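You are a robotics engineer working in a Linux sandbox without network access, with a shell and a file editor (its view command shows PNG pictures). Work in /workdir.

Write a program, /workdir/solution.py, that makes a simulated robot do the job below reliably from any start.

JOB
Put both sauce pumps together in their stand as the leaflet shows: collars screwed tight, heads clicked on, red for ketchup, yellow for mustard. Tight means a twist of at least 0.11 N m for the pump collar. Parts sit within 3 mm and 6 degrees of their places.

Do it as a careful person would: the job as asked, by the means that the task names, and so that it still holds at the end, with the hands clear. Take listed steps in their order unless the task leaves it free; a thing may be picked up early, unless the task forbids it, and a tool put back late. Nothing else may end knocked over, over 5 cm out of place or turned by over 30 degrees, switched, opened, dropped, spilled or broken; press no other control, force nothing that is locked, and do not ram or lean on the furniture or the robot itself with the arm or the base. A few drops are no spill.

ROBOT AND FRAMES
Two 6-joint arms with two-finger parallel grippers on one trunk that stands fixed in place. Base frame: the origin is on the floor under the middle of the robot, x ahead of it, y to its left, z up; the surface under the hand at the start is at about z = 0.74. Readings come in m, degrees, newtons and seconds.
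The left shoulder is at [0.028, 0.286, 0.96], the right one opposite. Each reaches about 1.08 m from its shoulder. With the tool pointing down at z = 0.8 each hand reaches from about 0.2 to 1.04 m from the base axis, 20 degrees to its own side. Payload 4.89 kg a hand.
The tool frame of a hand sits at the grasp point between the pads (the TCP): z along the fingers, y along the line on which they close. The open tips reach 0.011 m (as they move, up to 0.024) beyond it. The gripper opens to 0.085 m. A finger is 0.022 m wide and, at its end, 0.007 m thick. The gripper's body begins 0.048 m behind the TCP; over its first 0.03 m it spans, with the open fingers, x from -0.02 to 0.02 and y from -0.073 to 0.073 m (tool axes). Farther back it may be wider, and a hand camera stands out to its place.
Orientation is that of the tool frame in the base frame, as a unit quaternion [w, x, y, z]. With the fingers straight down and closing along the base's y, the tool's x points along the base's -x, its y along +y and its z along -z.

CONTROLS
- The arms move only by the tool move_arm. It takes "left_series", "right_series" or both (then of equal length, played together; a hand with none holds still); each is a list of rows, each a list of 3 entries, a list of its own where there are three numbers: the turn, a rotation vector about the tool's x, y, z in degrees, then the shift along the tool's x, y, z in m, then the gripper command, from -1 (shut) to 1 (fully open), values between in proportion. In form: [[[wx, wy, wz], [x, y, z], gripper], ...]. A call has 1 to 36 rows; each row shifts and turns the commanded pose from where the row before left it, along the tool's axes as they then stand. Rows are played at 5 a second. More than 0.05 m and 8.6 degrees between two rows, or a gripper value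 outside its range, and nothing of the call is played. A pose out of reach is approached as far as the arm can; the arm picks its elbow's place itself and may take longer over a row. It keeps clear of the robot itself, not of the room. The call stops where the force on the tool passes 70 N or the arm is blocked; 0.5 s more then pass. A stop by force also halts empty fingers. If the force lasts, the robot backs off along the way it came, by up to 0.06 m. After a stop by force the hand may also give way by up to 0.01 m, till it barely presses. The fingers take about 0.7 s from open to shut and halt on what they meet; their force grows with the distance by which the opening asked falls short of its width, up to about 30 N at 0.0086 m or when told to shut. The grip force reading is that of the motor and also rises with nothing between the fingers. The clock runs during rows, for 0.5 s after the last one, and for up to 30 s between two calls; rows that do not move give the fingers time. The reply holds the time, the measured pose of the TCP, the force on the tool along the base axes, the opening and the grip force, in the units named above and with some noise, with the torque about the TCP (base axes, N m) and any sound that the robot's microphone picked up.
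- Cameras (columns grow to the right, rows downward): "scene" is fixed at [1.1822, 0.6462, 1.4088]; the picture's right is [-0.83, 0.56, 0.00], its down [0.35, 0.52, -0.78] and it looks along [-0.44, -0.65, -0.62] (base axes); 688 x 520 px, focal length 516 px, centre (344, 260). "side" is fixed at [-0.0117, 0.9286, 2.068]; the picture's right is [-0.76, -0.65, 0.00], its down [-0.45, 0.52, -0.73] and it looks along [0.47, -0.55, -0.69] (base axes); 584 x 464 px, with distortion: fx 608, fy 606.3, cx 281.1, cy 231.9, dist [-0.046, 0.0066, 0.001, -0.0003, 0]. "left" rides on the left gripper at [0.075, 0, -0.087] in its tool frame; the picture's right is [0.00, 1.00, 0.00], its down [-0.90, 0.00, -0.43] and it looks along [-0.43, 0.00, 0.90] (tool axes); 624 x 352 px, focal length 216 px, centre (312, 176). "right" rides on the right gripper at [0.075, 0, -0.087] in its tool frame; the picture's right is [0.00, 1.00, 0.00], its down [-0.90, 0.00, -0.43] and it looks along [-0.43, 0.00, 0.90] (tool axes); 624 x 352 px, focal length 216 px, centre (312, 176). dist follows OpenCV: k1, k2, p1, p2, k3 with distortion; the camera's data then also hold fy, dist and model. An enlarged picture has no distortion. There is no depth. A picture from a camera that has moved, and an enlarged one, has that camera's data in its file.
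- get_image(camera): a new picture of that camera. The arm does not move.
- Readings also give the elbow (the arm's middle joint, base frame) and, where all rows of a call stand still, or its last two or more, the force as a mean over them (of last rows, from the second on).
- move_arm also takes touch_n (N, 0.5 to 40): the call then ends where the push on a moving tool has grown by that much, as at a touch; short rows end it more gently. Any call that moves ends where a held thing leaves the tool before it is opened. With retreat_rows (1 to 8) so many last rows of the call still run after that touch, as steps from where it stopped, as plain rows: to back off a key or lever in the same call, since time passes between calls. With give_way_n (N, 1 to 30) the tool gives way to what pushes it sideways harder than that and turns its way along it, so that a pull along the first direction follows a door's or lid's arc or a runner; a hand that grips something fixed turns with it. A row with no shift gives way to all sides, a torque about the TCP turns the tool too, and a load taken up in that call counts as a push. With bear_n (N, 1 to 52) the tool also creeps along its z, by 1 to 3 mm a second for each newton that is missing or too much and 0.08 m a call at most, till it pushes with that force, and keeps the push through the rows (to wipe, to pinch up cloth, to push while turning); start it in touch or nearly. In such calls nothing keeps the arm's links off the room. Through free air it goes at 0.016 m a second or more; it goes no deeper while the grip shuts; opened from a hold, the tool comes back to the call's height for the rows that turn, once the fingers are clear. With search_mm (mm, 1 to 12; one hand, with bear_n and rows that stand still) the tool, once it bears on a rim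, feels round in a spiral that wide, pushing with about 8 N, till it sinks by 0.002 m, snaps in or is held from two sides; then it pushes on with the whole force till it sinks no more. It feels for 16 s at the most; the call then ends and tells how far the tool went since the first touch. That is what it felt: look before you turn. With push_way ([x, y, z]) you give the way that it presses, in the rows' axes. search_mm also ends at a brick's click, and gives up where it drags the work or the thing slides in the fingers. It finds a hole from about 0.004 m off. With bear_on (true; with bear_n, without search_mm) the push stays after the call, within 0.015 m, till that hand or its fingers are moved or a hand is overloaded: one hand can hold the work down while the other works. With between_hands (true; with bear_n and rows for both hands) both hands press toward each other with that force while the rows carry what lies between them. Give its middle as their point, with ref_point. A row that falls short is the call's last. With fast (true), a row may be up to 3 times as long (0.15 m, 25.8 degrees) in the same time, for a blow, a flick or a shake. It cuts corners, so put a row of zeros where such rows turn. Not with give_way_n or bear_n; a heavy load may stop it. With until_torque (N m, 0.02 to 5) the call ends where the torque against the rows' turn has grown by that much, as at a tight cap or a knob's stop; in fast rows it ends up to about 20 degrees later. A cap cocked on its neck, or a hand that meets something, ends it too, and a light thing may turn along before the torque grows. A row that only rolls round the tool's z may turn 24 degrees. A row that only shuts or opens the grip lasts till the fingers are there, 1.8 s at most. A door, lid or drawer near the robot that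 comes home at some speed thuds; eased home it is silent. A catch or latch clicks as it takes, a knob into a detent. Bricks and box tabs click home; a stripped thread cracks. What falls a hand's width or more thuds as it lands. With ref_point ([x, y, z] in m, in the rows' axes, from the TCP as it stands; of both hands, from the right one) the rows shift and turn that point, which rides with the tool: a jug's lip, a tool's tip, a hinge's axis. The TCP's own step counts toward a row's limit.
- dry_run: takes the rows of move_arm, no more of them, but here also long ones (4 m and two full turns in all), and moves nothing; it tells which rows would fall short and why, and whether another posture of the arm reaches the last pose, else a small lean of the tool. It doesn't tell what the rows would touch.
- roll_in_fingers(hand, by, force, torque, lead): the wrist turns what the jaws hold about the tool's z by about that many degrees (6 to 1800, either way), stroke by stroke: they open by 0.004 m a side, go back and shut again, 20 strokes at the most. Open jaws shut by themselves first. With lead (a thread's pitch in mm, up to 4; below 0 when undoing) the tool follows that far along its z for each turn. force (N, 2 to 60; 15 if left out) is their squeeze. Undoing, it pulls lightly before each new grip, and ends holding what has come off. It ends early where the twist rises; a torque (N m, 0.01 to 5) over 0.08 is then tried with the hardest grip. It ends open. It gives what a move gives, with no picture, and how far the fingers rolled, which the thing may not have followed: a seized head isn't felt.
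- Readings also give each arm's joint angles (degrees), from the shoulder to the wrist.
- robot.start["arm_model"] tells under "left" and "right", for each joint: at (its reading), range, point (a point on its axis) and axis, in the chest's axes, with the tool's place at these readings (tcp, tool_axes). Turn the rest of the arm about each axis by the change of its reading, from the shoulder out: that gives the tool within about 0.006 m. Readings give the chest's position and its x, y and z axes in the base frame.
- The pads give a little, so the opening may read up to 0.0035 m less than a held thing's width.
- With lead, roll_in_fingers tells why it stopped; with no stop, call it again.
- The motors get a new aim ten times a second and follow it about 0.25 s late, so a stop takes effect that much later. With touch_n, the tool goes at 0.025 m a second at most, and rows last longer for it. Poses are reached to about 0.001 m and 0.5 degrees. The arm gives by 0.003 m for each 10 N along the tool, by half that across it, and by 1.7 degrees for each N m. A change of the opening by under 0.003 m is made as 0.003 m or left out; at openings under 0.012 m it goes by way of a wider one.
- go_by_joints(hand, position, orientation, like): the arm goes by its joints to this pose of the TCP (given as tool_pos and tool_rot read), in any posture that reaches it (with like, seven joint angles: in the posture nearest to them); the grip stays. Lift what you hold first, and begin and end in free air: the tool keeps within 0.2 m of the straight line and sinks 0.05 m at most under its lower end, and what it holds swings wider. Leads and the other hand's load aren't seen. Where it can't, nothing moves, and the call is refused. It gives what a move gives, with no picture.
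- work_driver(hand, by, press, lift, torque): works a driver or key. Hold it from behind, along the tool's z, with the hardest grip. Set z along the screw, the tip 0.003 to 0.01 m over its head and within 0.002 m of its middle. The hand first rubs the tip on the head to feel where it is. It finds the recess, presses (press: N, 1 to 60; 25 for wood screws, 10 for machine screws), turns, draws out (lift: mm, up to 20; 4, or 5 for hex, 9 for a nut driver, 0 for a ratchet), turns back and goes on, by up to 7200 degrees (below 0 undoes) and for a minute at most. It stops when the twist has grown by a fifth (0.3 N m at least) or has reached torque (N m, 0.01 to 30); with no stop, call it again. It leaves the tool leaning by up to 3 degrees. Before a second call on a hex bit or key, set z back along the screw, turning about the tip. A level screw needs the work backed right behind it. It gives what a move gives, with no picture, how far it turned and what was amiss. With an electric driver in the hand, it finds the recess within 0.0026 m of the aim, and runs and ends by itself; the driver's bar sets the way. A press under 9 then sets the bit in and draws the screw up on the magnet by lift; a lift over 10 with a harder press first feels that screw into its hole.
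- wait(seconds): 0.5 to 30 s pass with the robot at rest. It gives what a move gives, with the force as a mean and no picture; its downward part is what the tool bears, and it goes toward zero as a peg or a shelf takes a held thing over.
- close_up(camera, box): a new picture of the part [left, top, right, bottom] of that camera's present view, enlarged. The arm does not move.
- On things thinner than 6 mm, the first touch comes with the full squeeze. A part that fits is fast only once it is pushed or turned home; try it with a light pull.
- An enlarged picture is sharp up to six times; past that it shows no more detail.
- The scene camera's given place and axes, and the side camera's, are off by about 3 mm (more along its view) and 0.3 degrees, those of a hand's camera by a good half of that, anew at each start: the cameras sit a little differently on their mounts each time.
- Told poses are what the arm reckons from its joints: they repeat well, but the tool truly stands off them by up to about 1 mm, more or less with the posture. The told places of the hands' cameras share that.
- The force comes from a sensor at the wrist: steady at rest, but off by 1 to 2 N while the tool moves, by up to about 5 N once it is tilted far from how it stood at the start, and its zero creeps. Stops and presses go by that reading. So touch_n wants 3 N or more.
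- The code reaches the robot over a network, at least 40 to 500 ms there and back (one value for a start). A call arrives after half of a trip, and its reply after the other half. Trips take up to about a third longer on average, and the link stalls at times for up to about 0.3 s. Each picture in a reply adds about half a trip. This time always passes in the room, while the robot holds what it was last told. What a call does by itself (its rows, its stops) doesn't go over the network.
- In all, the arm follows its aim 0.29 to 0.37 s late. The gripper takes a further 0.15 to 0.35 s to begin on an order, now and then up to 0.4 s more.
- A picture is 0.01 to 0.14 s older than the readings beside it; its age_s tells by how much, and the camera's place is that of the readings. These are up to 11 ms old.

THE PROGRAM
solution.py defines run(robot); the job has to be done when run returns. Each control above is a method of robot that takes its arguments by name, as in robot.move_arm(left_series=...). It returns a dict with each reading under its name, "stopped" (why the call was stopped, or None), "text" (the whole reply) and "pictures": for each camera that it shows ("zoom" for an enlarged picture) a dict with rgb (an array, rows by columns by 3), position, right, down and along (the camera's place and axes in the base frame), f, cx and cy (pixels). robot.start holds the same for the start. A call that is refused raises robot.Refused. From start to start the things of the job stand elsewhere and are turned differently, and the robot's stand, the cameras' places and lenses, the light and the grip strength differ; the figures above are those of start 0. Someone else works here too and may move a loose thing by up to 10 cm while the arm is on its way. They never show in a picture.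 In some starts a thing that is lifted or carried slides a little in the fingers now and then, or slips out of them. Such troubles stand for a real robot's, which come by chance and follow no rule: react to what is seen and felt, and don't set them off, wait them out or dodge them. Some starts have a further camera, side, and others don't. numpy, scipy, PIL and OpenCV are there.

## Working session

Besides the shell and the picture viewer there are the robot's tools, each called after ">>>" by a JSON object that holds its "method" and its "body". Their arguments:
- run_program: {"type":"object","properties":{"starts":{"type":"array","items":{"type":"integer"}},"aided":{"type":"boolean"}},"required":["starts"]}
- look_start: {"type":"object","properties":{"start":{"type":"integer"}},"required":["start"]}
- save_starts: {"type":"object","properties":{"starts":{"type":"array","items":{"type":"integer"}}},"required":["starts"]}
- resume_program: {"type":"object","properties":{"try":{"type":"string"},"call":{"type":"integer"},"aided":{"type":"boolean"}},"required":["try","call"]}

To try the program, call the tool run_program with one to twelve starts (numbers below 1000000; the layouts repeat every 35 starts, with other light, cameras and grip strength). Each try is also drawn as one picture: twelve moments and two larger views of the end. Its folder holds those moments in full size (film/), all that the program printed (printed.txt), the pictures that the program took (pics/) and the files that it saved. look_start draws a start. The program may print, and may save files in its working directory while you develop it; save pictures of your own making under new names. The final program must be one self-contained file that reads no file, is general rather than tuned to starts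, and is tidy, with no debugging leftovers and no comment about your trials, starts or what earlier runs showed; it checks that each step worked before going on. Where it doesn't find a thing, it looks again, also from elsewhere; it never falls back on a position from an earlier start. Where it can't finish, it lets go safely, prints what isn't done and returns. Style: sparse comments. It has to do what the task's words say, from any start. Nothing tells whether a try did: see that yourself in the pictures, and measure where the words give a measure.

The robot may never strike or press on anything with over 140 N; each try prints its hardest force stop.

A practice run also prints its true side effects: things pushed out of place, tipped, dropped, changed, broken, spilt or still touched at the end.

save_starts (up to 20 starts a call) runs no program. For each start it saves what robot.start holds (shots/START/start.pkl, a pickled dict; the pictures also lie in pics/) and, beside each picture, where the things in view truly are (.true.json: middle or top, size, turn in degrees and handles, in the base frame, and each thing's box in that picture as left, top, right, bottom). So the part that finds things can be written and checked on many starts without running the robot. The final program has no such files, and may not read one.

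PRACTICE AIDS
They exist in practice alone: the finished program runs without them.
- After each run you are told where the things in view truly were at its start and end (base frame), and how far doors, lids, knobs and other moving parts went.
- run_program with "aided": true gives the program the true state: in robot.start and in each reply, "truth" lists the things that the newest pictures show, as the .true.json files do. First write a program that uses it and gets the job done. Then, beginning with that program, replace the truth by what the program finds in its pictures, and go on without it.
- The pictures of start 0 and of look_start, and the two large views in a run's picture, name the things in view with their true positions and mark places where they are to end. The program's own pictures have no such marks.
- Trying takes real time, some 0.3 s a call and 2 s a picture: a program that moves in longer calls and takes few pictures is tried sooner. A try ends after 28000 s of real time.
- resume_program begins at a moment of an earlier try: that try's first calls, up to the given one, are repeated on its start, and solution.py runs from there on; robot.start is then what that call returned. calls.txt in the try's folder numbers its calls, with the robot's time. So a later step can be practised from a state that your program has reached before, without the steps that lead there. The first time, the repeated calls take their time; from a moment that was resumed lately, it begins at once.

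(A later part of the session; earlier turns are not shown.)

```bash
cd /workdir; sed -n 290,340p src/f_plan.py; cat dev/tplan.py; cat /tmp/b0.py; cat dev/off.py
```

```text
        every = Placing(seats, mouths, G, opening, drop)
        costs = costs + strain(name, every.final, every.hover, every.away) + np.abs(joints_for(name, every.final)[0][:, 5]) / 300
        if hand.held:
            near = pump and np.linalg.norm((hand.aim - every.hover[0])[:3, 3]) < 0.12
            costs += travel(name, hand.aim, every.hover) * (8 if near else 0.5)

        def crowding(k):
            way = Placing(seats[k], mouths[k], G, opening, drop)
            wide = clearance(name, np.array([way.final, way.hover, way.away]), skin(opening, 0.012), neighbours).min()
            tight = min(clearance(name, np.array([way.final, way.entry, way.hover]), skin(width), solids).min(),
                        clearance(name, sweep(way.final, -way.final[:3, 2], (0, 0.02, BACK_OFF)), skin(opening), solids).min())
            return np.inf if tight < 0.0003 or wide < 0.005 else max(1 - wide / 0.02, 0)

        cost, k = cheapest(costs, crowding, 6)
        return cost, None if k is None else Placing(seats[k], mouths[k], G, opening, drop)

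    def free_spots(self, part, G, width):
        """Poses in which a part, held like this, may be stood or laid on a board, and their costs."""
        grid = np.array([(x, y, 0.008) for x in np.linspace(-0.08, 0.08, 5) for y in np.linspace(-0.06, 0.06, 3)])
        spots = np.vstack([apply(thing.T, grid) for thing in self.things if thing.kind in FLOORS[:2]] or [grid])
        room = distance(spots[:, None] + np.outer((0.01, 0.04, 0.08), UP), self.obstacles(part, sunk=1), 0.12).min(1)
        turns, seats, costs = [(0, np.eye(4)), (8, frame(np.zeros(3), -UP, EX) @ inverse(G))], [], []
        if part.kind in LYING:
            turns.append((1, min(rests(LYING[part.kind], 360, range(0, 360, 10)), key=lambda T: (T @ G)[2, 2])))
        for cost, turn in turns:
            thing = Thing(part.kind, turn)
            turn = shifted(turn, -thing.middle * (1, 1, 0) - UP * lowest(thing))
            drop = max(-apply(turn @ G, skin(width))[:, 2].min(), 0)
            fits = room > np.abs(body(Thing(part.kind, turn))[:, :2]).max() + 0.008
            seats += [shifted(spin(np.arange(0, 360, 30)) @ turn, spot + UP * drop) for spot in spots]
            costs += [np.where(fits, cost + 4 * (1 - room / 0.12) + 8 * (drop > 0) + 200 * drop, np.inf).repeat(12)]
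        return np.vstack(seats), np.concatenate(costs)

    def grasp(self, part, hands, pump, lift=0.05, refused=()):
        """The best grasp of a part that is to go on a pump, or else on a board, if there is any."""
        grips, solids = grips_for(part.kind, pump is not None), self.obstacles(part)
        upright = part.axis[2] > 0.998
        first = bearing(part.T[:3, :3].T @ (EX if upright else UP))
        options = [(i, turn + first * (step < 60)) for i, (*_, step) in enumerate(grips)
                   for turn in np.arange(0, 360, step if upright or step == 60 else step / 2)]
        index, turns = (np.array(column) for column in zip(*options))
        poses = part.T @ spin(turns) @ np.array([grip[0] for grip in grips])[index]
        widths, costs = (np.array([grip[k] for grip in grips])[index] for k in (1, 2))
        slant = angle(poses[:, :3, 2], -UP)
        costs = np.where(slant < 90, costs + slant / 60 + 10 * np.maximum(slant / 50 - 1, 0), np.inf)
        for width in set(widths):
            for points, test in ((skin(width, 1), lambda p: self.floor_room(p) > 0.0013),
                                 (skin(min(width + 0.008, OPEN), 0.03), lambda p: distance(p, solids, 0.002).min(1) > 0)):
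                some = np.flatnonzero((widths == width) & (costs < np.inf))
                for chunk in np.array_split(some, len(some) // 2000 + 1) if len(some) else []:
                    costs[chunk[~test(apply(poses[chunk], points))]] = np.inf
exec(open('/workdir/dev/off.py').read())
from multiprocessing import Pool
def one(s):
    F=[Thing(k,T,c) for k,T,c in pickle.load(open(f'/tmp/found{s}.pkl','rb'))]
    hands={h:Hand(h,frame((0.6,0.35*SIDE[h],1.05),-UP,-EX)) for h in SIDE}
    sc=Scene(hands); sc.things=F; stand=[t for t in F if t.kind=='stand'][0]
    pumps=[Pump(c) for c in WELLS]; out=[]
    for p in pumps: p.parts['stand']=stand
    for kind in SEATS:
        for p in pumps:
            loose=[t for t in F if t.kind==kind and all(t is not q.parts.get(kind) for q in pumps)]
            board=[t for t in F if t.kind==('left board' if p.colour=='red' else 'right board')][0]
            part=min(loose,key=lambda t:np.linalg.norm(t.middle-board.middle))
            t0=time.time()
            g=sc.grasp(part,list(hands.values()),p)
            m=f'{kind[:4]}'
            if g is None:
                m+=f' NONE tilt {angle(part.axis,UP):.0f} at {part.middle*1000} {time.time()-t0:.1f}s'; t0=time.time()
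                g=sc.grasp(part,list(hands.values()),None)
                m+=f' transfer {g and (g.hand.name,g.width)} {time.time()-t0:.1f}s'
                out.append(m); part.T=p.seat(kind); p.parts[kind]=part; continue
            h=g.hand; G=inverse(part.T)@g.T; pc,pl=sc.placing(h,part,G,g.width,p); t1=time.time()
            m+=f' {h.name[0]} c{pc:.1f} t{angle(part.axis,UP):.0f} l{angle(g.T[:3,2],-UP):.0f}/{angle(G[:3,2],-UP):.0f} d{pl.drop*1000:.0f} {t1-t0:.1f}s'
            try:
                o=sc.other(h); mouth=p.mouth(kind)[:3,3]
                pts=mouth+np.vstack([around(0.012,z) for z in (0.002,0.02)])
                own=at(pl.hover@MOUNT)-mouth
                av=[x for T in (g.T,g.hover,pl.hover,pl.final,pl.away) for x in arm_solids(h.name,T,0.085)]
                W=sc.viewpoint(o,pts,0.27,(25,38,55),own,av,hand_solids(pl.hover,g.width)); t2=time.time()
                n=len(sc.route(o,W)); o.aim=W
                h.gap=g.opening; n2=len(sc.route(h,g.hover)); h.aim=g.lifted; h.gap=g.width; h.held=part; h.hold=G
                n3=len(sc.route(h,pl.hover))
                m+=f' w{abs(wrap(bearing(at(W@MOUNT)-mouth)-bearing(own))):.0f} {t2-t1:.1f}s r{n},{n2},{n3} {time.time()-t2:.1f}s'
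            except Trouble as e: m+=' TROUBLE '+str(e)
            h.aim=pl.away; h.held=None; h.gap=pl.opening
            part.T=p.seat(kind); p.parts[kind]=part
            if kind=='collar':
                try: t0=time.time(); ho,hold,st=sc.wrench(p); m+=f' W {ho.name[0]} {len(st)*8-8} {time.time()-t0:.1f}s'
                except Trouble as e: m+=' TROUBLE '+str(e)
            out.append(m)
    return f'START {s}\n  '+'\n  '.join(' | '.join(out[i:i+2]) for i in range(0,16,2))
if __name__=='__main__':
    S=[int(a) for a in sys.argv[1:]] or STARTS
    with Pool(2) as p:
        for m in p.imap(one,S): print(m)
exec(open('/workdir/dev/off.py').read())
F=[Thing(k,T,c) for k,T,c in pickle.load(open(f'/tmp/found30.pkl','rb'))]
hands={h:Hand(h,frame((0.6,0.35*SIDE[h],1.05),-UP,-EX)) for h in SIDE}
sc=Scene(hands); sc.things=F; stand=[t for t in F if t.kind=='stand'][0]
pumps=[Pump(c) for c in WELLS]
for p in pumps: p.parts['stand']=stand
for kind in list(SEATS)[:-1]:
    for p,t in zip(pumps,[t for t in F if t.kind==kind]): t.T=p.seat(kind); p.parts[kind]=t
import pickle,glob,sys,time,os
sys.path.insert(0,'/workdir/dev'); sys.path.insert(0,'/workdir')
from sheet import sheet
for _f in sorted(glob.glob('/workdir/src/[a-y]_*.py')): exec(compile(open(_f).read(),_f,'exec'))
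np.set_printoptions(precision=2,suppress=True,linewidth=170)
NAMES={'sauce jar':'jar','steel jar cover':'cover','pump barrel':'barrel','valve ball':'ball','pump spring':'spring','pump plunger':'plunger','pump collar':'collar','red pump head':'head','yellow pump head':'head','sauce pump stand':'stand'}
def load(s):
    return pickle.load(open(glob.glob(f'/workdir/runs/01[34]_start{s}/pics.pkl')[0],'rb'))
STARTS=[0,2,3,4,5,7,8,9,12,15,19,25,28,30,34]
def tool_of(state,h):
    w,x,y,z=state[h+'_tool_rot']; T=pose(state[h+'_tool_pos']); T[:3,:3]=Rotation.from_quat([x,y,z,w]).as_matrix(); return T
def truths(P):
    out=[]
    for p in P:
        for t in p.get('truth') or []:
            if not any(o['name']==t['name'] and np.linalg.norm(np.subtract(o['centre'],t['centre']))<0.004 for o in out): out.append(t)
    return out
def overlay(view,things,scale=1,others=(),crop=None,col=(255,0,255)):
    im=view.rgb.astype(np.uint8); o=np.zeros(2)
    if crop is not None:
        uv,d=view.project(crop[0]); r=int(crop[1]*view.f/d)
        o=np.round(uv-r); 
        im=cv2.warpAffine(im,np.array([[1,0,-o[0]],[0,1,-o[1]]],float),(2*r,2*r)); scale=crop[2]/(2*r)
    im=cv2.resize(im,None,fx=scale,fy=scale,interpolation=cv2.INTER_CUBIC)
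    for t in things:
        for u,v in (contour(t,view,others)[1]-o+0.5)*scale-0.5: cv2.circle(im,(int(round(u)),int(round(v))),0 if scale<1.2 else 1,col,-1)
    return im
def residuals(t,views,groups,others=()):
    """median signed residual (mm, along 'outward' from the given ref) per edge group"""
    out=[]
    for g in groups:
        tt=Thing(t.kind,t.T,shape=Shape(t.shape.solids,[g],t.shape.height/MM))
        r=[]
        for v in views:
            pts,uv,nrm,gain,w=contour(tt,v,others)
            if len(pts)<3: continue
            E=Evidence(tt,[v],others,0.0015)
            if len(E.weight)!=len(pts): continue
            k=np.argmax(E.strength*np.exp(-0.5*(E.where/np.linalg.norm(gain,axis=1)[:,None]/0.0008)**2),1); i=np.arange(len(k))
            r.append(np.c_[apply(inverse(t.T),pts),gain@t.T[:3,:3],E.where[i,k],E.strength[i,k]])
        out.append(np.vstack(r) if r else np.zeros((0,8)))
    return out
def views_of(P,tags=('survey',)):
    cal={p['hand']:mount_error(p,0.0852)[0] for p in P if p['tag']=='open'}
    out=[]
    for p in P:
        if p['tag'] in tags:
            v=View(p,cal[p['hand']],p['state'][p['hand']+'_finger_gap']); v.tag=p['tag']; v.name=p['hand']; out.append(v)
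    return out
def from_truth(t):
    k=NAMES.get(t['name'])
    if k is None: return None
    c=np.array(t['centre']); H=SHAPES[k].height
    return k,c,t['tilt'],t['yaw']
def regress(r,circ=True):
    r=r[r[:,7]>0.3]
    if len(r)<10: return None
    rad=unit(r[:,:3]*(1,1,0)); A=np.c_[dot(r[:,3:6],rad),r[:,5]]*1e-3; b=r[:,6]; w=r[:,7]/np.linalg.norm(r[:,3:6],axis=1)*1000
    x=np.zeros(2)
    for i in range(8):
        e=(b-A@x)*1000/np.linalg.norm(r[:,3:6],axis=1); ww=w/(1+(e/0.3)**2)
        x=np.linalg.solve(A.T@(A*ww[:,None]**2)+np.eye(2)*1e-1,A.T@(b*ww**2))
    return x,np.median(np.abs(e)),len(r)

import json
from PIL import Image
def fitrec(run,n):
    d=f'/workdir/runs/{run}/'; R=pickle.load(open(d+f'fits/{n:03d}.pkl','rb')); V=[]
    for call,name,eye,gap,me in R['views']:
        p=picture_of(run,call)
        v=View(p,me,gap); v.raw_eye=v.eye; v.eye=eye; v.name=name; V.append(v)
    for v in V: v.hand=v.hand+[s for o in V if o is not v for s in hand_solids(o.tool,0.06)[8:]]
    things=[Thing(k,T,c) for k,T,c in R['things']]
    me=min([t for t in things if t.kind==R['kind']],key=lambda t:np.linalg.norm(t.T-R['T']))
    R.update(V=V,thing=Thing(R['kind'],R['T']),others=solids_of([t for t in things if t is not me]),all=things)
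    return R

def picture_of(run,call):
    d=f'/workdir/runs/{run}/'
    k=[int(l.split()[0]) for l in open(d+'calls.txt') if 'close_up' in l].index(call)
    f=sorted(glob.glob(d+'pics/*_zoom.json'),key=lambda f:int(os.path.basename(f).split('_')[0]))[k]
    p=json.load(open(f)); p['rgb']=np.array(Image.open(f[:-4]+'png').convert('RGB')); return p

def scene_of(run,call=None):
    fs=sorted(glob.glob(f'/workdir/runs/{run}/state/*.pkl'),key=lambda f:int(os.path.basename(f)[:-4]))
    S=pickle.load(open(fs[-1] if call is None else f'/workdir/runs/{run}/state/{call}.pkl','rb'))
    hands={}
    for n,d in S['hands'].items():
        hands[n]=Hand(n,d['aim']); vars(hands[n]).update(d)
    sc=Scene(hands); sc.things=[Thing(*t[:3]) for t in S['things']]
    sc.pumps=[Pump(c) for c in WELLS]
    for p,d in zip(sc.pumps,S['pumps']): p.parts={k:sc.things[i] for k,i in d.items()}
    return sc
```

```bash
cd /workdir; cat src/c_shapes.py; cat dev/debug.py
```

```text
# ---------------------------------------------------------------- shapes (given in mm)

class Tube:
    def __init__(self, inner, outer, z0, z1, T=np.eye(4)):
        self.inner, self.outer, self.half = inner * MM, outer * MM, (z1 - z0) * MM / 2
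        self.T = T @ pose((0, 0, (z0 + z1) * MM / 2))
        self.reach = np.hypot(self.outer, self.half)

    def distance(self, p):
        r = np.hypot(p[..., 0], p[..., 1])
        a = np.maximum(r - self.outer, self.inner - r) if self.inner else r - self.outer
        b = np.abs(p[..., 2]) - self.half
        return np.hypot(np.maximum(a, 0), np.maximum(b, 0)) + np.minimum(np.maximum(a, b), 0)

    def blocks(self, p, way, slack):
        ends = (np.array([[-1], [1]]) * (self.half - slack) - p[:, 2]) / (way[:, 2] + 1e-12)
        t0, t1 = np.maximum(ends.min(0), 0), np.minimum(ends.max(0), 1)
        nearest = -dot(p[:, :2], way[:, :2]) / (dot(way[:, :2], way[:, :2]) + 1e-12)
        t = np.stack([t0, t1, np.clip(nearest, t0, t1)])
        r = np.hypot(p[:, 0] + t * way[:, 0], p[:, 1] + t * way[:, 1])
        hollow = self.inner + slack if self.inner else 0
        return (t0 < t1) & (r.min(0) < self.outer - slack) & (r.max(0) > hollow)

    def skin(self, step):
        heights = np.linspace(-self.half, self.half, int(np.ceil(2 * self.half / step)) + 1)
        return apply(self.T, np.vstack([around(self.outer, z, int(6 * self.outer / step) + 6) for z in heights]))


class Ball:
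    def __init__(self, radius):
        self.reach = radius

    def distance(self, p):
        return np.linalg.norm(p, axis=-1) - self.reach


class Box:
    def __init__(self, x, y, z, T=np.eye(4)):
        low, high = np.sort(np.array([x, y, z]) * MM).T
        self.half = (high - low) / 2
        self.T = T @ pose((low + high) / 2)
        self.reach = np.linalg.norm(self.half)

    def distance(self, p):
        q = np.abs(p) - self.half
        return np.linalg.norm(np.maximum(q, 0), axis=-1) + np.minimum(q.max(-1), 0)

    def blocks(self, p, way, slack):
        ends = (np.array([-1, 1])[:, None, None] * (self.half - slack) - p) / (way + 1e-12)
        return np.maximum(ends.min(0).max(1), 0) < np.minimum(ends.max(0).min(1), 1)

    def skin(self, step):
        axes = [np.linspace(-h, h, int(np.ceil(2 * h / step)) + 1) for h in self.half]
        p = np.stack(np.meshgrid(*axes), -1).reshape(-1, 3)
        return apply(self.T, p[self.distance(p) > -1e-9])


# An edge sample is a row: point, tangent, radius, weight. With a radius it stands for the outline of a
# round body about that point, which depends on where the camera is.

def edges(points, tangents, radius=0.0, weight=1.0):
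    out = np.zeros((len(points), 8))
    out[:, :3], out[:, 3:6], out[:, 6], out[:, 7] = points * MM, unit(tangents), radius * MM, weight
    return out


def outline(points, tangents, radius, weight=1.0):
    return np.vstack([edges(points, tangents, radius * side, weight) for side in (1, -1)])


def circle(r, z, weight=1.0, x=0.0, y=0.0):
    n = int(np.clip(2.5 * r, 20, 64))
    a = np.arange(n) * 360 / n
    return edges(r * heading(a) + (x, y, z), heading(a + 90), 0, weight * r * 2.5 / n)


def stroke(a, b, radius=0.0, weight=1.0, step=2.5):
    a, b = np.array(a, float), np.array(b, float)
    n = max(2, int(np.linalg.norm(b - a) / step))
    points = a + (b - a) * (np.arange(n)[:, None] + 0.5) / n
    if np.any(radius):
        return outline(points, b - a, np.linspace(*np.broadcast_to(radius, 2), n), weight)
    return edges(points, b - a, 0, weight)


def wall(radius, z0, z1, weight=1.0):
    return stroke((0, 0, z0), (0, 0, z1), radius, weight)


def polygon(corners, weight=1.0, step=2.5):
    return np.vstack([stroke(a, b, 0, weight, step) for a, b in zip(corners, np.roll(corners, 1, 0))])


def rectangle(x, y, z, weight=1.0, step=8.0):
    return polygon(np.array([(x, y, z), (-x, y, z), (-x, -y, z), (x, -y, z)]), weight, step)


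def hexagon(z):
    return 22.5 * heading(30 + 60 * np.arange(6)) + (0, 0, z)


def coil():
    turns = np.linspace(0, 8, 153)
    points = 9.15 * heading(360 * turns) + np.outer(np.interp(turns, (0, 0.9, 7.1, 8), (0.8, 2, 48, 49.2)), UP)
    return outline(points, np.gradient(points, axis=0), 0.85, 0.5)


def sphere(r):
    k = np.arange(24)
    z = (k + 0.5) / 24
    return outline(np.tile((0.0, 0.0, r), (24, 1)), np.sqrt(1 - z * z)[:, None] * heading(137.5 * k) + np.outer(z, UP), r)


class Shape:
    """Solids, edges, and patches of surface: (the looks that a patch may have, the share expected, its points)."""

    def __init__(self, solids, lines, height, *patches):
        self.solids, self.edges, self.height = solids, np.vstack(lines), height * MM
        self.patches = [(looks.split(), share, np.vstack(points) * MM) for looks, share, *points in patches]


def around(r, z, n=8, x=0):
    return r * heading(np.arange(n) * 360 / n) + (x, 0, z)


def board(side):
    rings = [(-20.5, -69.5, 11.5, 14.7, 16), (-20.5, 0.5, 12, 15.3, 23), (-20.5, 75.5, 16, 19.3, 26), (-95.5, -74.5, 4.5, 8, 15)]
    solids = [Tube(inner, outer, 8, top, pose((x * MM, side * y * MM, 0))) for x, y, inner, outer, top in rings]
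    rims = [circle(r, top, 1, x, side * y) for x, y, inner, outer, top in rings for r in (inner, outer)]
    return Shape([Box((-139.5, 139.5), (-121.5, 121.5), (0, 8)), *solids], [rectangle(139.5, 121.5, 8, 2), *rims], 8,
                 ('blue green', 0.5, around(100, 8, 12)))


def leaflet():
    page = frame((0, 0, 0), (-np.sqrt(3), 0, 1), -EY)
    lines = [((-w, h, 0), (w, h, 0)) for w, h in ((211, 1), (201, 9), (201, 97))]
    lines += [((x, 9, 0), (x, 97, 0)) for x in (-211, -201, -101.5, 49.5, 201, 211)]
    lines = [stroke(*apply(page, np.array(ends)), step=8) for ends in lines]
    lines.append(polygon(apply(page, np.array([(59.5, 12, 0), (193.5, 12, 0), (193.5, 80, 0), (59.5, 80, 0)])), 2, 8))
    lines += [polygon(apply(page, around(26, 0, 12, x) + 46 * EY), 1, 7) for x in (93.5, 158.5)]
    spots = [(colour, 0.4, apply(page, around(4, 0, 4, x) + 46 * EY)) for colour, x in (('red', 93.5), ('yellow', 158.5))]
    return Shape([Box((-215, 215), (0, 310), (-100, 0), page)], lines, 0, *spots)


SPOUT = frame((0, 0, 14.5 * MM), EX, UP)
WELLS = {'red': -60, 'yellow': 60}
SHAPES = {
    'jar': Shape([Tube(40.5, 44, 0, 85), Tube(0, 44, 0, 3)],
                 [circle(44, 85), circle(40.5, 85), circle(44, 1, 0.5), circle(40.5, 3, 0.3), wall(44, 2, 84, 0.7)], 85),
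    'cover': Shape([Tube(14.8, 40, 0, 6), Tube(14.8, 46, 6, 10), Tube(14.8, 21.5, 10, 22)],
                   [circle(45.85, 10), circle(45.9, 6.4, 0.5), circle(21.4, 22), circle(21.5, 10.4, 0.7),
                    circle(16.5, 22), wall(21.45, 11, 21, 0.5)], 22),
    'barrel': Shape([Tube(0, 14.3, 0, 85), Tube(11, 14.3, 94, 106),
                     *(Box((-19.5, 19.5), (-11.25, 11.25), (85, 94), spin(way)) for way in (0, 60, 120))],
                    [circle(14, 106), circle(12.25, 106), circle(14.3, 1, 0.7), circle(14.3, 24, 0.3), wall(14.3, 2, 84, 0.8),
                     wall(14.5, 95, 105, 0.5), polygon(hexagon(94)), polygon(hexagon(85), 0.7),
                     *(stroke(a, b, 0, 0.7) for a, b in zip(hexagon(85), hexagon(94)))], 106),
    'ball': Shape([Tube(0, 7, 2, 14)], [sphere(8), circle(5.8, 11, 2)], 16, ('glitter', 1, around(5, 8), around(2, 8, 3))),
    'spring': Shape([Tube(8.4, 10, 0, 50)], [coil()], 50, ('glitter', 1, *(around(7, z, 4) for z in range(1, 50, 6)))),
    'plunger': Shape([Tube(0, 10.5, 0, 14), Tube(0, 5, 14, 78)],
                     [circle(10.5, 14), circle(10.5, 1), wall(10.5, 2, 13), wall(5, 15, 76), circle(5, 77), circle(4, 78)], 78,
                     ('dark', 0.4, around(10.5, 7), around(8, 14))),
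    'collar': Shape([Tube(5.7, 19.5, 0, 17)], [circle(19.6, 17), circle(19.7, 11.8), circle(19.6, 0), wall(19.8, 1, 16), circle(7.2, 17)], 17,
                    ('dark', 0.4, around(13, 17), around(19.5, 8))),
    'head': Shape([Tube(0, 15, 0, 14), Tube(0, 16.9, 14, 22), Tube(0, 4.25, 15, 44, SPOUT)],
                  [outline(around(15.4, 20.5, 40), heading(np.arange(40) * 9 + 90), 1.5),
                   circle(15, 0), wall(15, 1, 10), wall((15, 16.9), 10, 20),
                   stroke((17, 0, 14.5), (34, 0, 14.5), 4.25, 1.5), stroke((35, 0, 14), (43, 0, 8.5), 4.25, 1.5)], 22,
                  ('red yellow', 0.5, around(10, 22), around(15, 6), [(x, 0, 18.7) for x in (22, 27, 32)])),
    'stand': Shape([Box((-122, 122), (-64, 64), (0, 8)),
                    *(Tube(inner, 49.4, 8, top, pose((x * MM, 0, 0))) for x in WELLS.values() for inner, top in ((0, 42), (45.3, 47.7), (47.3, 50)))],
                   [rectangle(121.4, 63.3, 7.7, 1.5), *(stroke((x, 0, 15), (x, 0, 43), 49.5) for x in WELLS.values()),
                    *(circle(r, z, 1, x) for x in WELLS.values() for r, z in ((45.3, 47.7), (47.3, 50), (48.9, 50), (49.5, 44.3), (49.5, 14.1)))], 50,
                   *((colour, 0.1, around(49.9, 26, 24, x), around(49.9, 33, 24, x)) for colour, x in WELLS.items())),
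    'left board': board(1), 'right board': board(-1), 'leaflet': leaflet(),
}


def gripper_boxes(gap):
    tip, half = fingertip(gap) / MM, gap / MM / 2
    boxes = []
    for s in (1, -1):
        boxes += [Box((-11, 11), (s * half, s * (half + 7.5)), (tip - 38, tip - 2)),
                  Box((-9, 9), (s * half, s * (half + 7.5)), (tip - 2, tip)),
                  Box((-7, 7), (s * (half + 7.5), s * (half + 13)), (tip - 40, tip - 6)),
                  Box((-14, 14), (s * half, s * (half + 32)), (tip - 56, tip - 38))]
    wide = max(half + 33, 66)
    return boxes + [Box((-20, 20), (-wide, wide), (-100, tip - 56)), Box((-38, 38), (-38, 38), (-145, -98)),
                    Box((-56, -20), (-18, 18), (-127, -82)), Box((20, 101), (-22, 22), (-125, -84))]


def finger_boxes(gap):
    """What the hand's own camera sees of the gripper."""
    boxes, tip, half = gripper_boxes(gap), fingertip(gap) / MM, gap / MM / 2
    links = [Box((-20, 20), (s * min(half - 1, 12), s * max(half + 33, 66)), (-100, tip - 56)) for s in (1, -1)]
    return boxes[:8] + links + [Box((-20, 20), (-20, 20), (-100, -70))]


class Thing:
    def __init__(self, kind, T, colour=None, shape=None):
        self.kind, self.T, self.colour = kind, T, colour
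        self.shape = shape or SHAPES[kind]
        self.score = 0.0

    @property
    def axis(self):
        return self.T[:3, 2]

    @property
    def middle(self):
        return at(self.T, z=self.shape.height / 2)

    def solids(self):
        return [(self.T @ s.T, s) for s in self.shape.solids]


def pads(gap):
    """The outline of the finger pads as the hand's own camera sees it."""
    tip, lines = fingertip(gap) / MM, []
    for side in (1, -1):
        inner, outer = side * gap / MM / 2, side * (gap / MM / 2 + 6.4)
        lines += [stroke((9.9, inner, tip - 0.9), (9.9, outer, tip - 0.9), weight=2, step=0.7),
                  stroke((7, inner, tip), (-7, inner, tip), step=1),
                  stroke((-11, inner, tip - 4), (-11, inner, tip - 30), step=1),
                  stroke((11, outer, tip - 4), (11, outer, tip - 12), step=1)]
    return Shape([], lines, 0)




import os, pickle, time, traceback
np.set_printoptions(precision=1, suppress=True, linewidth=200, sign=' ')
_D = {'n': 0, 'truth': [], 'log': open('log.txt', 'w'), 'pics': 0, 't0': time.process_time()}
_N = {'sauce jar': 'jar', 'steel jar cover': 'cover', 'pump barrel': 'barrel', 'valve ball': 'ball', 'pump spring': 'spring', 'pump plunger': 'plunger',
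      'pump collar': 'collar', 'red pump head': 'head', 'yellow pump head': 'head', 'sauce pump stand': 'stand'}


def _log(*a):
    print(*a, file=_D['log'], flush=True)


def _err(thing):
    c = thing.middle if thing.kind != 'head' else at(thing.T, 0.0155, 0, 0.011)
    tr = [t for t in _D['truth'] if _N.get(t['name']) == thing.kind]
    if not tr:
        return ''
    t = min(tr, key=lambda t: np.linalg.norm(c - t['centre']))
    return f" TRUE err {(c - t['centre']) * 1000} tilt {t['tilt']}"


def _overlay(view, things, others):
    im = np.ascontiguousarray(view.rgb.astype(np.uint8))
    for t in things:
        for u, v in contour(t, view, others)[1]:
            cv2.circle(im, (int(round(u)), int(round(v))), 1, (255, 0, 255), -1)
    return im


def _save(name, im):
    os.makedirs('ov', exist_ok=True)
    _D['n'] += 1
    cv2.imwrite(f"ov/{_D['n']:03d}_{name}.jpg", im[..., ::-1], [cv2.IMWRITE_JPEG_QUALITY, 88])
    return _D['n']


def debug(what, *a):
    if what == 'start':
        robot = a[0]
        class Spy:
            Refused = robot.Refused
            start = robot.start
            def __getattr__(self, name):
                def call(**k):
                    r = getattr(robot, name)(**k)
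                    _D['calls'] = _D.get('calls', 0) + 1
                    if r.get('truth'):
                        _D['truth'] = r['truth'] + [t for t in _D['truth'] if name == 'close_up' and _D.get('last') == 'close_up' and not any(
                            o['name'] == t['name'] and np.linalg.norm(np.subtract(o['centre'], t['centre'])) < 0.004 for o in r['truth'])]
                    _D['last'] = name
                    return r
                return call
        return Spy()
    if what == 'note':
        _log(' ', a[0])
        if a[0].startswith('==='):
            _log(f"   call {_D.get('calls')} cpu {time.process_time() - _D['t0']:.0f}")
            if len(a) > 1:
                job = a[1]
                os.makedirs('state', exist_ok=True)
                pickle.dump({'things': [(t.kind, t.T, t.colour, t.score) for t in job.things],
                             'pumps': [{k: job.things.index(p) for k, p in q.parts.items()} for q in job.pumps],
                             'hands': {n: {k: v for k, v in vars(h).items() if k != 'held'} for n, h in job.hands.items()}}, open(f"state/{_D.get('calls')}.pkl", 'wb'))
    elif what == 'play':
        job, paths, options, r = a
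        job.reading = r
        extra = [l for l in r['text'].split('\n') if l and not l.startswith(('left_', 'right_', 'chest', 'time_s', 'left joints', 'right joints', 'stopped'))]
        if r['stopped'] or extra or any(not close(job.tool(h), P[-1], 0.0025, 1.5) and len(P) <= 36 for h, P in paths.items()):
            h = next(iter(paths))
            _log(f"    [{_D.get('calls')} t{r['time_s']}] {h.name} at {job.tool(h)[:3, 3] * 1000} F {job.read(h, 'force')} gap {job.read(h, 'finger_gap') * 1000:.1f} {options} {(r['stopped'] or '')[:70]} {extra}")
    elif what == 'view':
        a[2].call = _D.get('calls')
        a[2].name = a[1].name
    elif what == 'fit':
        job, tag, views, thing, before, others, *score = a
        n = _save(f'{tag}_{thing.kind}', np.hstack([_overlay(v, [thing], others) for v in views]))
        os.makedirs('fits', exist_ok=True)
        pickle.dump({'tag': tag, 'kind': thing.kind, 'T': thing.T, 'before': before, 'things': [(t.kind, t.T, t.colour) for t in job.things], 'truth': _D['truth'],
                     'views': [(v.call, v.name, v.eye, job.hands[v.name].gap, job.hands[v.name].mount_error) for v in views]}, open(f'fits/{n:03d}.pkl', 'wb'))
        old = Thing(thing.kind, before)
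        _log(f"    #{n} {tag} {thing.kind} s{thing.score:.2f} seen {thing.seen:.2f}" + (f' judged {score[0]:.2f}' if score else '') +
             f" moved {(thing.middle - old.middle) * 1000} {angle(thing.axis, old.axis):.1f}d tilt {angle(thing.axis, UP):.1f}" + _err(thing))
    elif what == 'survey':
        job, views = a
        ims = [cv2.resize(_overlay(v, job.things, job.others()), None, fx=0.6, fy=0.6, interpolation=cv2.INTER_AREA) for v in views]
        n = _save('survey', np.vstack([np.hstack(ims[i:i + 4]) for i in range(0, 16, 4)]))
        _log(f'  #{n} survey ' + '; '.join(f'{t.kind[:6]} {t.score:.2f}' + (f' t{angle(t.axis, UP):.0f}' if t.axis[2] < 0.998 else '') for t in job.things))
    elif what == 'grasp':
        job, part, g = a
        G = inverse(part.T) @ g.T
        _log(f"    grasp {g.hand.name} {part.kind} at {part.middle * 1000} tilt {angle(part.axis, UP):.0f} lean {angle(g.T[:3, 2], -UP):.0f}/{angle(G[:3, 2], -UP):.0f} low {finger_low(G, g.width) * 1000:.1f} open {g.opening * 1000:.0f}")
    elif what == 'trouble':
        _log(f"  TROUBLE [{_D.get('calls')} t{a[0].reading['time_s']}] {type(a[1]).__name__}: {a[1]}")
```

```bash
cd /workdir; cat src/d_see.py src/e_find.py
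```

```text
# ---------------------------------------------------------------- seeing

MOUNT = frame((0.075, 0, -0.087), (-0.4314, 0, 0.9021), EY)


class View:
    """A hand camera's picture, with the camera's pose, the tool's pose and the picture's gradient tensor."""

    def __init__(self, picture, mount_error, gap):
        self.rgb = np.asarray(picture['rgb'], np.float32)
        camera = self.camera(picture)
        self.eye, self.axes, self.tool = at(camera, *mount_error), camera[:3, :3].T, camera @ inverse(MOUNT)
        self.hand = [(self.tool @ box.T, box) for box in finger_boxes(gap)]
        self.f, self.centre = picture['f'], np.array([picture['cx'], picture['cy']]) - 0.5
        self.size = np.array(self.rgb.shape[1::-1])
        smooth = cv2.GaussianBlur(self.rgb, (0, 0), 0.8)
        gx, gy = (cv2.Scharr(smooth, -1, dx, 1 - dx) / 32 for dx in (1, 0))
        self.tensor = np.dstack([(gx * gx).mean(2), (gx * gy).mean(2), (gy * gy).mean(2)])
        self.noise = 1.5 + 2.5 * np.sqrt(np.percentile(self.tensor[..., 0] + self.tensor[..., 2], 40))

    @staticmethod
    def camera(picture):
        return frame(picture['position'], picture['along'], np.array(picture['right']))

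    def project(self, points):
        local = (points - self.eye) @ self.axes.T
        depth = np.maximum(local[..., 2], 1e-6)
        return self.centre + self.f * local[..., :2] / depth[..., None], depth

    def shows(self, uv, margin=2):
        return np.all((uv > margin) & (uv < self.size - 1 - margin), -1)

    def hidden(self, points, solids, slack):
        return blocked(points, self.eye, solids, slack)


def blocked(points, eye, solids, slack):
    out = np.zeros(len(points), bool)
    if len(points):
        middle = points.mean(0)
        spread, way = np.linalg.norm(points - middle, axis=1).max(), eye - middle
        for T, solid in solids:
            off = T[:3, 3] - middle
            if np.linalg.norm(off - way * np.clip(off @ way / (way @ way), 0, 1)) < spread + solid.reach:
                out |= solid.blocks((points - T[:3, 3]) @ T[:3, :3], (eye - points) @ T[:3, :3], slack)
    return out


def sample(image, uv):
    uv = np.asarray(uv, np.float32)
    return cv2.remap(image, uv[..., 0], uv[..., 1], cv2.INTER_LINEAR, borderMode=cv2.BORDER_REPLICATE)


def contour(thing, view, others=(), stride=1):
    """The visible edge samples of a thing: points, pixels, picture normals, pixels per metre and weights."""
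    rows = thing.shape.edges[::stride]
    points, tangents, radius = apply(thing.T, rows[:, :3]), rows[:, 3:6] @ thing.T[:3, :3].T, rows[:, 6:7]
    ray = view.eye - points
    square = ray - tangents * dot(ray, tangents)[:, None]
    lean = np.abs(radius) / np.maximum(np.linalg.norm(square, axis=1, keepdims=True), 1e-9)
    points = points + radius * np.sqrt(np.maximum(1 - lean ** 2, 0)) * unit(np.cross(tangents, ray))
    points = points + np.abs(radius) * np.minimum(lean, 1) * unit(square)
    uv, depth = view.project(points)
    facing = np.linalg.norm(np.cross(tangents, unit(ray)), axis=1)
    keep = view.shows(uv) & (lean[:, 0] < 0.9) & (facing > 0.15)
    if thing.kind not in ('spring', 'ball'):
        keep[keep] = ~view.hidden(points[keep], thing.solids(), 0.0007)
    keep[keep] = ~view.hidden(points[keep], others, 0.0003)
    keep[keep] = ~view.hidden(points[keep], view.hand, -0.0008)
    points, uv, depth = points[keep], uv[keep], depth[keep]
    across = np.cross(points - view.eye, tangents[keep])
    across /= np.linalg.norm(across @ view.axes[:2].T, axis=1, keepdims=True) + 1e-12
    return points, uv, across @ view.axes[:2].T, across * (view.f / depth)[:, None], rows[keep, 7] * facing[keep]


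class Evidence:
    """The picture edges near a thing's outline in some views, as a function of a small move of the thing."""
    PEAKS = 5

    def __init__(self, thing, views, others, span, stride=1):
        self.middle = thing.middle
        parts = [self.gather(thing, view, others, span, stride) for view in views]
        parts = [p for p in parts if p] or [(np.zeros((1, 6)), *np.zeros((2, 1, self.PEAKS)), np.zeros(1))]
        self.slope, self.where, self.strength, self.weight = (np.concatenate(p).astype(np.float32) for p in zip(*parts))
        self.seen = self.weight.sum() * stride / thing.shape.edges[:, 7].sum()

    def gather(self, thing, view, others, span, stride):
        if not view.shows(view.project(self.middle)[0], -0.1 * view.f / np.linalg.norm(self.middle - view.eye)):
            return None
        points, uv, normal, gain, weight = contour(thing, view, others, stride)
        if len(points) < 3:
            return None
        n = int(span * np.linalg.norm(gain, axis=1).mean()) + 4
        steps = np.arange(-n, n + 1)
        t = sample(view.tensor, uv[:, None] + steps[:, None] * normal[:, None])
        nx, ny = normal.T[..., None]
        energy = np.maximum(t[..., 0] * nx * nx + 2 * t[..., 1] * nx * ny + t[..., 2] * ny * ny, 0)
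        aligned = (energy / (t[..., 0] + t[..., 2] + 1e-6)) ** 4
        size = np.sqrt(energy)
        a, b, c = size[:, :-2], size[:, 1:-1], size[:, 2:]
        nearby = cv2.dilate(size.astype(np.float32), np.ones((1, 7)))
        strength = (aligned * energy / (energy + view.noise ** 2 + 0.1 * nearby ** 2))[:, 1:-1] * ((b >= a) & (b > c))
        where = steps[1:-1] + np.clip(0.5 * (a - c) / (a - 2 * b + c - 1e-9), -0.5, 0.5)
        best = np.argsort(-strength, 1)[:, :self.PEAKS]
        slope = np.hstack([gain, np.cross(points - self.middle, gain) * np.pi / 180])
        return slope, np.take_along_axis(where, best, 1), np.take_along_axis(strength, best, 1), weight

    def tolerance(self, blur):
        return np.hypot(0.7, blur * np.linalg.norm(self.slope[:, :3], axis=1))[:, None]

    def scores(self, moves, blur):
        off = (self.where - (moves.astype(np.float32) @ self.slope.T)[..., None]) / self.tolerance(blur)
        return (self.strength * np.exp(-0.5 * off * off)).max(-1) @ self.weight / (self.weight.sum() + 1e-9)

    def climb(self, move, blur, centre, spread):
        """One reweighted least squares step, with a normal prior on the move."""
        tolerance = self.tolerance(blur)
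        pull = self.strength * np.exp(-0.5 * ((self.where - (self.slope @ move)[:, None]) / tolerance) ** 2)
        mass = (pull ** 2).sum(1) + 1e-9
        aim = (pull ** 2 * self.where).sum(1) / mass
        weight = 0.1 * self.weight * pull.max(1) / tolerance[:, 0] ** 2
        A = self.slope @ spread
        step = np.linalg.solve(A.T @ (A * weight[:, None]) + np.eye(A.shape[1]), A.T @ (weight * (aim - self.slope @ centre)))
        return centre + spread @ step


def freedom(shift, turn, axes=np.eye(3)):
    """How far a pose may be off, as a matrix: metres along and degrees about some axes."""
    out = np.zeros((6, 6))
    out[:3, :3], out[3:, 3:] = axes * np.asarray(shift), axes * np.asarray(turn)
    return out


def fit(thing, views, spread, others=(), tries=200, stride=1, rounds=3):
    """Moves the thing to where its edges agree best with the pictures, and scores it there."""
    rng = np.random.default_rng(0)
    size = np.linalg.norm(thing.shape.edges[:, :3] - (0, 0, thing.shape.height / 2), axis=1).mean()
    span = np.linalg.norm(spread[:3], axis=1).max() + 0.5 * size * np.radians(np.linalg.norm(spread[3:], axis=1).max())
    centre = np.zeros(6)
    for k in range(rounds):
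        seen = Evidence(thing, views, others, 2 * span, stride)
        blur = max(0.25 * span, 0.0001)
        starts = [np.zeros(6)]
        if tries and k == 0:
            moves = rng.normal(size=(tries, 6)) * rng.uniform(0.3, 1.2, (tries, 1)) @ spread.T
            starts += list(moves[np.argsort(-seen.scores(moves, blur))[:4]])
        for i, move in enumerate(starts):
            for b in np.geomspace(blur, 0.0001, 7):
                move = seen.climb(move, b, centre, spread)
            starts[i] = move
        move = starts[np.argmax(seen.scores(np.array(starts), 0.0002))]
        thing.T = shifted(turned(thing.T, seen.middle, move[3:]), move[:3])
        centre, span = centre - move, min(span, 0.002)
    thing.score, thing.seen = float(seen.scores(move[None], 0.0003)[0]), seen.seen
    return thing


def mount_error(picture, gap):
    """Where the camera sits off its told place, in its own axes, from the look of the open fingers."""
    view = View(picture, np.zeros(3), gap)
    view.hand = []
    fingers = Thing('pads', view.tool, shape=pads(gap))
    fit(fingers, [view], freedom((0.0015, 0.0015, 0.004), 0, view.axes.T), tries=1500)
    return view.axes @ (view.tool - fingers.T)[:3, 3], fingers.score


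# ---------------------------------------------------------------- finding things on the table

def rests(tilt, step=360, spins=(0,), first=0, last=360):
    """Orientations with the axis at a tilt, for all ways round."""
    return [spin(way) @ pose(turn=EY * tilt) @ spin(own) for way in range(first, last, step) for own in spins]


BOARD_TOP = TABLE + 0.008
RESTS = {
    'left board': [rests(0, 3)], 'right board': [rests(0, 3)], 'stand': [rests(0, 3, last=180), rests(0, 3, first=180)],
    'leaflet': [rests(0, 1, first=way, last=way + 90) for way in range(-45, 315, 90)],
    'jar': [rests(0), rests(9, 36)],
    'cover': [rests(0), rests(6, 45)],
    'barrel': [rests(0, 15, last=60), rests(86, 5, (0, 30), last=180), rests(86, 5, (0, 30), first=180)],
    'ball': [rests(0)],
    'spring': [rests(0, 90), rests(90, 10, (0, 90, 180, 270), last=180)],
    'plunger': [rests(0), rests(95, 6), rests(86, 6)],
    'collar': [rests(0), rests(18, 45)],
    'head': [rests(0, 15), rests(22, 60, range(0, 360, 24)), rests(82, 12, (-74, 74))],
}
FLOORS = ('left board', 'right board', 'stand')
FLAT = (*FLOORS, 'leaflet')


def lowest(thing):
    rows = thing.shape.edges
    upward = (rows[:, 3:6] @ thing.T[:3, :3].T)[:, 2]
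    return (apply(thing.T, rows[:, :3])[:, 2] - np.abs(rows[:, 6]) * np.sqrt(1 - np.minimum(upward ** 2, 1))).min()


def body(thing):
    return np.vstack([apply(thing.T, solid.skin(0.02)) for solid in thing.shape.solids])


def solids_of(things):
    return [solid for thing in things for solid in thing.solids()]


def distance(points, solids, limit=0.03):
    """Signed distance from points to the nearest solid; what is beyond the limit counts as the limit."""
    flat = points.reshape(-1, 3)
    out = np.full(len(flat), limit)
    low, high = flat.min(0), flat.max(0)
    for T, solid in solids:
        if np.linalg.norm(T[:3, 3] - np.clip(T[:3, 3], low, high)) < solid.reach + limit:
            local = (flat - T[:3, 3]) @ T[:3, :3]
            near = np.flatnonzero(np.einsum('ij,ij->i', local, local) < (solid.reach + limit) ** 2)
            out[near] = np.minimum(out[near], solid.distance(local[near]))
    return out.reshape(points.shape[:-1])


def looks(points, views, others):
    """Which part of some points on a surface shows red, yellow, blue, green or dark, or glitters as small steel does."""
    found = [np.zeros((1, 4))]
    for view in views:
        uv = view.project(points)[0]
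        uv = uv[None, view.shows(uv) & ~view.hidden(points, others, 0.001) & ~view.hidden(points, view.hand, -0.001)]
        if uv.size:
            energy = sample(view.tensor, uv)[0] @ (1, 0, 1)
            found.append(np.c_[cv2.cvtColor(sample(view.rgb, uv), cv2.COLOR_RGB2HSV)[0], energy / (energy + view.noise ** 2)])
    hue, saturation, value, busy = np.vstack(found).T
    vivid = saturation * value > 12 + 0.2 * value
    out = {name: np.mean(vivid & (np.abs(wrap(hue - middle)) < width))
           for name, middle, width in (('red', 357, 22), ('yellow', 48, 22), ('blue', 212, 28), ('green', 145, 32))}
    return {**out, 'dark': np.mean(~vivid & (value < 130)), 'glitter': (busy.mean() / 0.75) ** 2}


def judge(thing, views, others):
    """The edge score, lowered where the surface looks wrong or little of the thing was seen."""
    score = thing.score * thing.seen / (thing.seen + 0.15)
    for names, expected, points in thing.shape.patches:
        shiny = names == ['glitter']
        share = looks(apply(thing.T, points), views, others if shiny else others + thing.solids())
        thing.colour = max(names, key=share.get)
        score *= np.clip(share[thing.colour] / expected, 0.25, 2 if shiny else 1)
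    return score


def leeway(thing):
    """How far a roughly known pose of a resting thing may be off."""
    if thing.kind in FLAT:
        return freedom((0.003, 0.003, 0.0005), (0, 0, 2))
    return freedom((0.002, 0.002, 0.0007), (1, 1, 5)) if thing.axis[2] > 0.999 else freedom(0.002, 5)


def refit(thing, views, spread, others, slides, stride=1):
    """Long parts also match, less well, when slid or spun along themselves: tries those poses too."""
    steps = np.arange(-5, 6) if slides else np.zeros(1)
    if thing.kind == 'spring':
        moves = [(0.00185 * k, 90 * k) for k in steps] if slides else [(0, turn) for turn in range(0, 360, 45)]
    elif thing.kind in ('barrel', 'plunger'):
        moves = [(0.0025 * k, turn) for k in steps[::2] for turn in ((0, 20, 40) if thing.kind == 'barrel' else (0,))]
    else:
        return thing
    tries = [Thing(thing.kind, thing.T @ pose(UP * slide, UP * turn)) for slide, turn in [(0, 0)] + moves]
    thing.T = max(tries, key=lambda t: judge(fit(t, views, spread * 0.5, others, 0, stride, 1), views, others)).T
    return fit(thing, views, spread, others, 600)


class Search:
    """Casts the picture edges of all views onto level planes, where edges that lie in a plane add up."""
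    CELL, RISE, PAD = 0.002, 0.004, 130

    def __init__(self, views, low, high):
        self.views, self.low = views, np.array(low)
        self.cells = np.ceil((np.array(high) - low) / self.CELL).astype(int)
        self.rays = [self.edge_rays(view) for view in views]
        self.planes = {}
        above = {'rgb': np.zeros((400, 400, 3)), 'position': UP * 10, 'along': -UP, 'right': EX, 'f': 4000, 'cx': 200, 'cy': 200}
        self.above = View(above, np.zeros(3), 0.085)
        self.above.hand = []

    @staticmethod
    def edge_rays(view):
        xx, xy, yy = np.moveaxis(view.tensor, -1, 0)
        turn, energy = 0.5 * np.arctan2(2 * xy, xx - yy), np.hypot(2 * xy, xx - yy)
        normal = np.dstack([np.cos(turn), np.sin(turn)])
        uv = np.dstack(np.meshgrid(*map(np.arange, view.size))).astype(np.float32)
        strength = energy / (energy + view.noise ** 2 + 0.1 * cv2.dilate(energy, np.ones((7, 7))))
        keep = (energy >= sample(energy, uv + normal)) & (energy > sample(energy, uv - normal)) & (strength > 0.35)
        rays = np.c_[(uv[keep] - view.centre) / view.f, np.ones(keep.sum())] @ view.axes
        across = np.cross(rays, np.c_[-normal[keep][:, 1], normal[keep][:, 0]] @ view.axes[:2])
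        rays = rays / -np.minimum(rays[:, 2:], -0.2)
        weight = strength[keep] * np.exp(2j * np.arctan2(across[:, 1], across[:, 0])) / view.f
        keep = ~view.hidden(view.eye + rays * (view.eye[2] - TABLE), view.hand, -0.002)
        return rays[keep], weight[keep]

    def explain(self, thing):
        """Takes the edges of a known thing out of the search."""
        solids = thing.solids()[1 if thing.kind in FLOORS else 0:]
        for i, (view, (rays, weight)) in enumerate(zip(self.views, self.rays)):
            keep = ~view.hidden(view.eye + rays * (view.eye[2] - TABLE), solids, -0.0012)
            self.rays[i] = rays[keep], weight[keep]
        self.planes = {}

    def plane(self, level):
        if level not in self.planes:
            size = self.cells + 2 * self.PAD
            field, cover = np.zeros(size.prod(), complex), np.zeros(size, np.float32)
            for view, (rays, weight) in zip(self.views, self.rays):
                drop = view.eye[2] - TABLE - level * self.RISE
                cell = np.rint(((view.eye + rays * drop)[:, :2] - self.low) / self.CELL).astype(int) + self.PAD
                keep = np.all((cell >= 0) & (cell < size), 1)
                np.add.at(field, cell[keep] @ (size[1], 1), weight[keep] * drop / self.CELL)
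                corners = np.c_[(np.array([(0, 0), (1, 0), (1, 1), (0, 1)]) * view.size - view.centre) / view.f, np.ones(4)] @ view.axes
                corners = ((view.eye + corners * drop / -np.minimum(corners[:, 2:], -0.2))[:, :2] - self.low) / self.CELL
                cover += cv2.fillConvexPoly(np.zeros(size, np.uint8), np.int32(corners[:, ::-1] + self.PAD), 1)
            field = cv2.GaussianBlur(np.float32(np.dstack([field.real, field.imag]).reshape(*size, 2)), (0, 0), 0.75)
            field *= (2 / (cover + 0.7))[..., None]
            field *= 100 / np.maximum(np.hypot(field[..., 0], field[..., 1]), 1)[..., None]
            turns = np.arange(8) * np.pi / 4
            self.planes[level] = [np.int8(field[..., 0] * np.cos(a) + field[..., 1] * np.sin(a)) for a in turns]
        return self.planes[level]

    def match(self, thing):
        """The coarse score of a thing, as it is posed over the origin, for every cell."""
        points, _, _, across, weight = contour(thing, self.above)
        cells = np.rint(points[:, :2] / self.CELL).astype(int) + self.PAD
        levels = np.rint((points[:, 2] - TABLE) / self.RISE).astype(int)
        turns = np.rint(bearing(across) / 22.5).astype(int) % 8
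        total = np.zeros(self.cells, np.int16)
        picks = np.searchsorted(np.cumsum(weight), (np.arange(64) + 0.5) / 64 * weight.sum())
        for k in picks:
            (i, j), (n, m) = cells[k], self.cells
            total += self.plane(levels[k])[turns[k]][i:i + n, j:j + m]
        return total

    def guesses(self, kind, count, boards):
        """The most likely poses of a kind of thing, for each way in which it may rest."""
        grid = self.low + self.CELL * np.moveaxis(np.indices(self.cells), 0, -1)
        off_board = np.full(self.cells, 1.0)
        for board in boards:
            local = (grid - board.T[:2, 3]) @ board.T[:2, :2]
            off_board = np.minimum(off_board, (np.abs(local) - board.shape.solids[0].half[:2]).max(-1))
        out = []
        for family in RESTS[kind]:
            best, which, poses = np.zeros(self.cells, np.int16), np.zeros(self.cells, np.int16), []
            slack = 0.004 if family[0][2, 2] > 0.999 else 0.03
            floors = [(TABLE, True)] if kind in FLAT else [(TABLE, off_board > -slack), (BOARD_TOP, off_board < slack)]
            for turn in family:
                thing = Thing(kind, turn)
                resting = shifted(turn, -thing.middle * (1, 1, 0) - UP * (0 if kind in FLAT else lowest(thing)))
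                for floor, allowed in floors:
                    poses.append(shifted(resting, UP * floor))
                    total = self.match(Thing(kind, poses[-1])) * allowed
                    which[total > best] = len(poses) - 1
                    np.maximum(best, total, out=best)
            peaks = np.argwhere((best == cv2.dilate(best, np.ones((7, 7)))) & (best > 500))
            for i, j in peaks[np.argsort(-best[tuple(peaks.T)])[:count]]:
                out.append(Thing(kind, shifted(poses[which[i, j]], (*grid[i, j], 0))))
        return out

    def confirms(self, thing, others):
        """Whether a known thing is still at its place."""
        trial = fit(Thing(thing.kind, thing.T), self.views, leeway(thing), others, 100, 2, 2)
        there = judge(trial, self.views, others) > max(0.15, 0.65 * thing.score * (thing.kind not in FLAT))
        thing.T = trial.T if there else thing.T
        return there

    def find(self, kind, count, known, credible):
        """Up to so many things of a kind that keep out of the known ones and of each other."""
        others, found = solids_of(known), []
        guesses = self.guesses(kind, count + (1 if kind in FLAT else 3), [t for t in known if t.kind in FLOORS])
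        guesses.sort(key=lambda t: -judge(fit(t, self.views, leeway(t), others, 100, 2, 2), self.views, others))
        for thing in guesses[:count + 3]:
            thing.score = judge(refit(thing, self.views, leeway(thing), others, thing.axis[2] < 0.7, 2), self.views, others)
        self.tried = guesses[:count + 3]
        for thing in sorted(guesses[:count + 3], key=lambda t: -t.score):
            body = apply(thing.T, thing.shape.edges[:, :3])
            apart = all(np.linalg.norm(thing.middle - t.middle) > 0.016 for t in found)
            inside = np.mean(distance(body, others + solids_of(found)) < -0.002)
            if len(found) < count and thing.score > 0.15 and apart and inside < 0.1 and credible(thing):
                found.append(thing)
        for thing in found:
            self.explain(thing)
        return found
```

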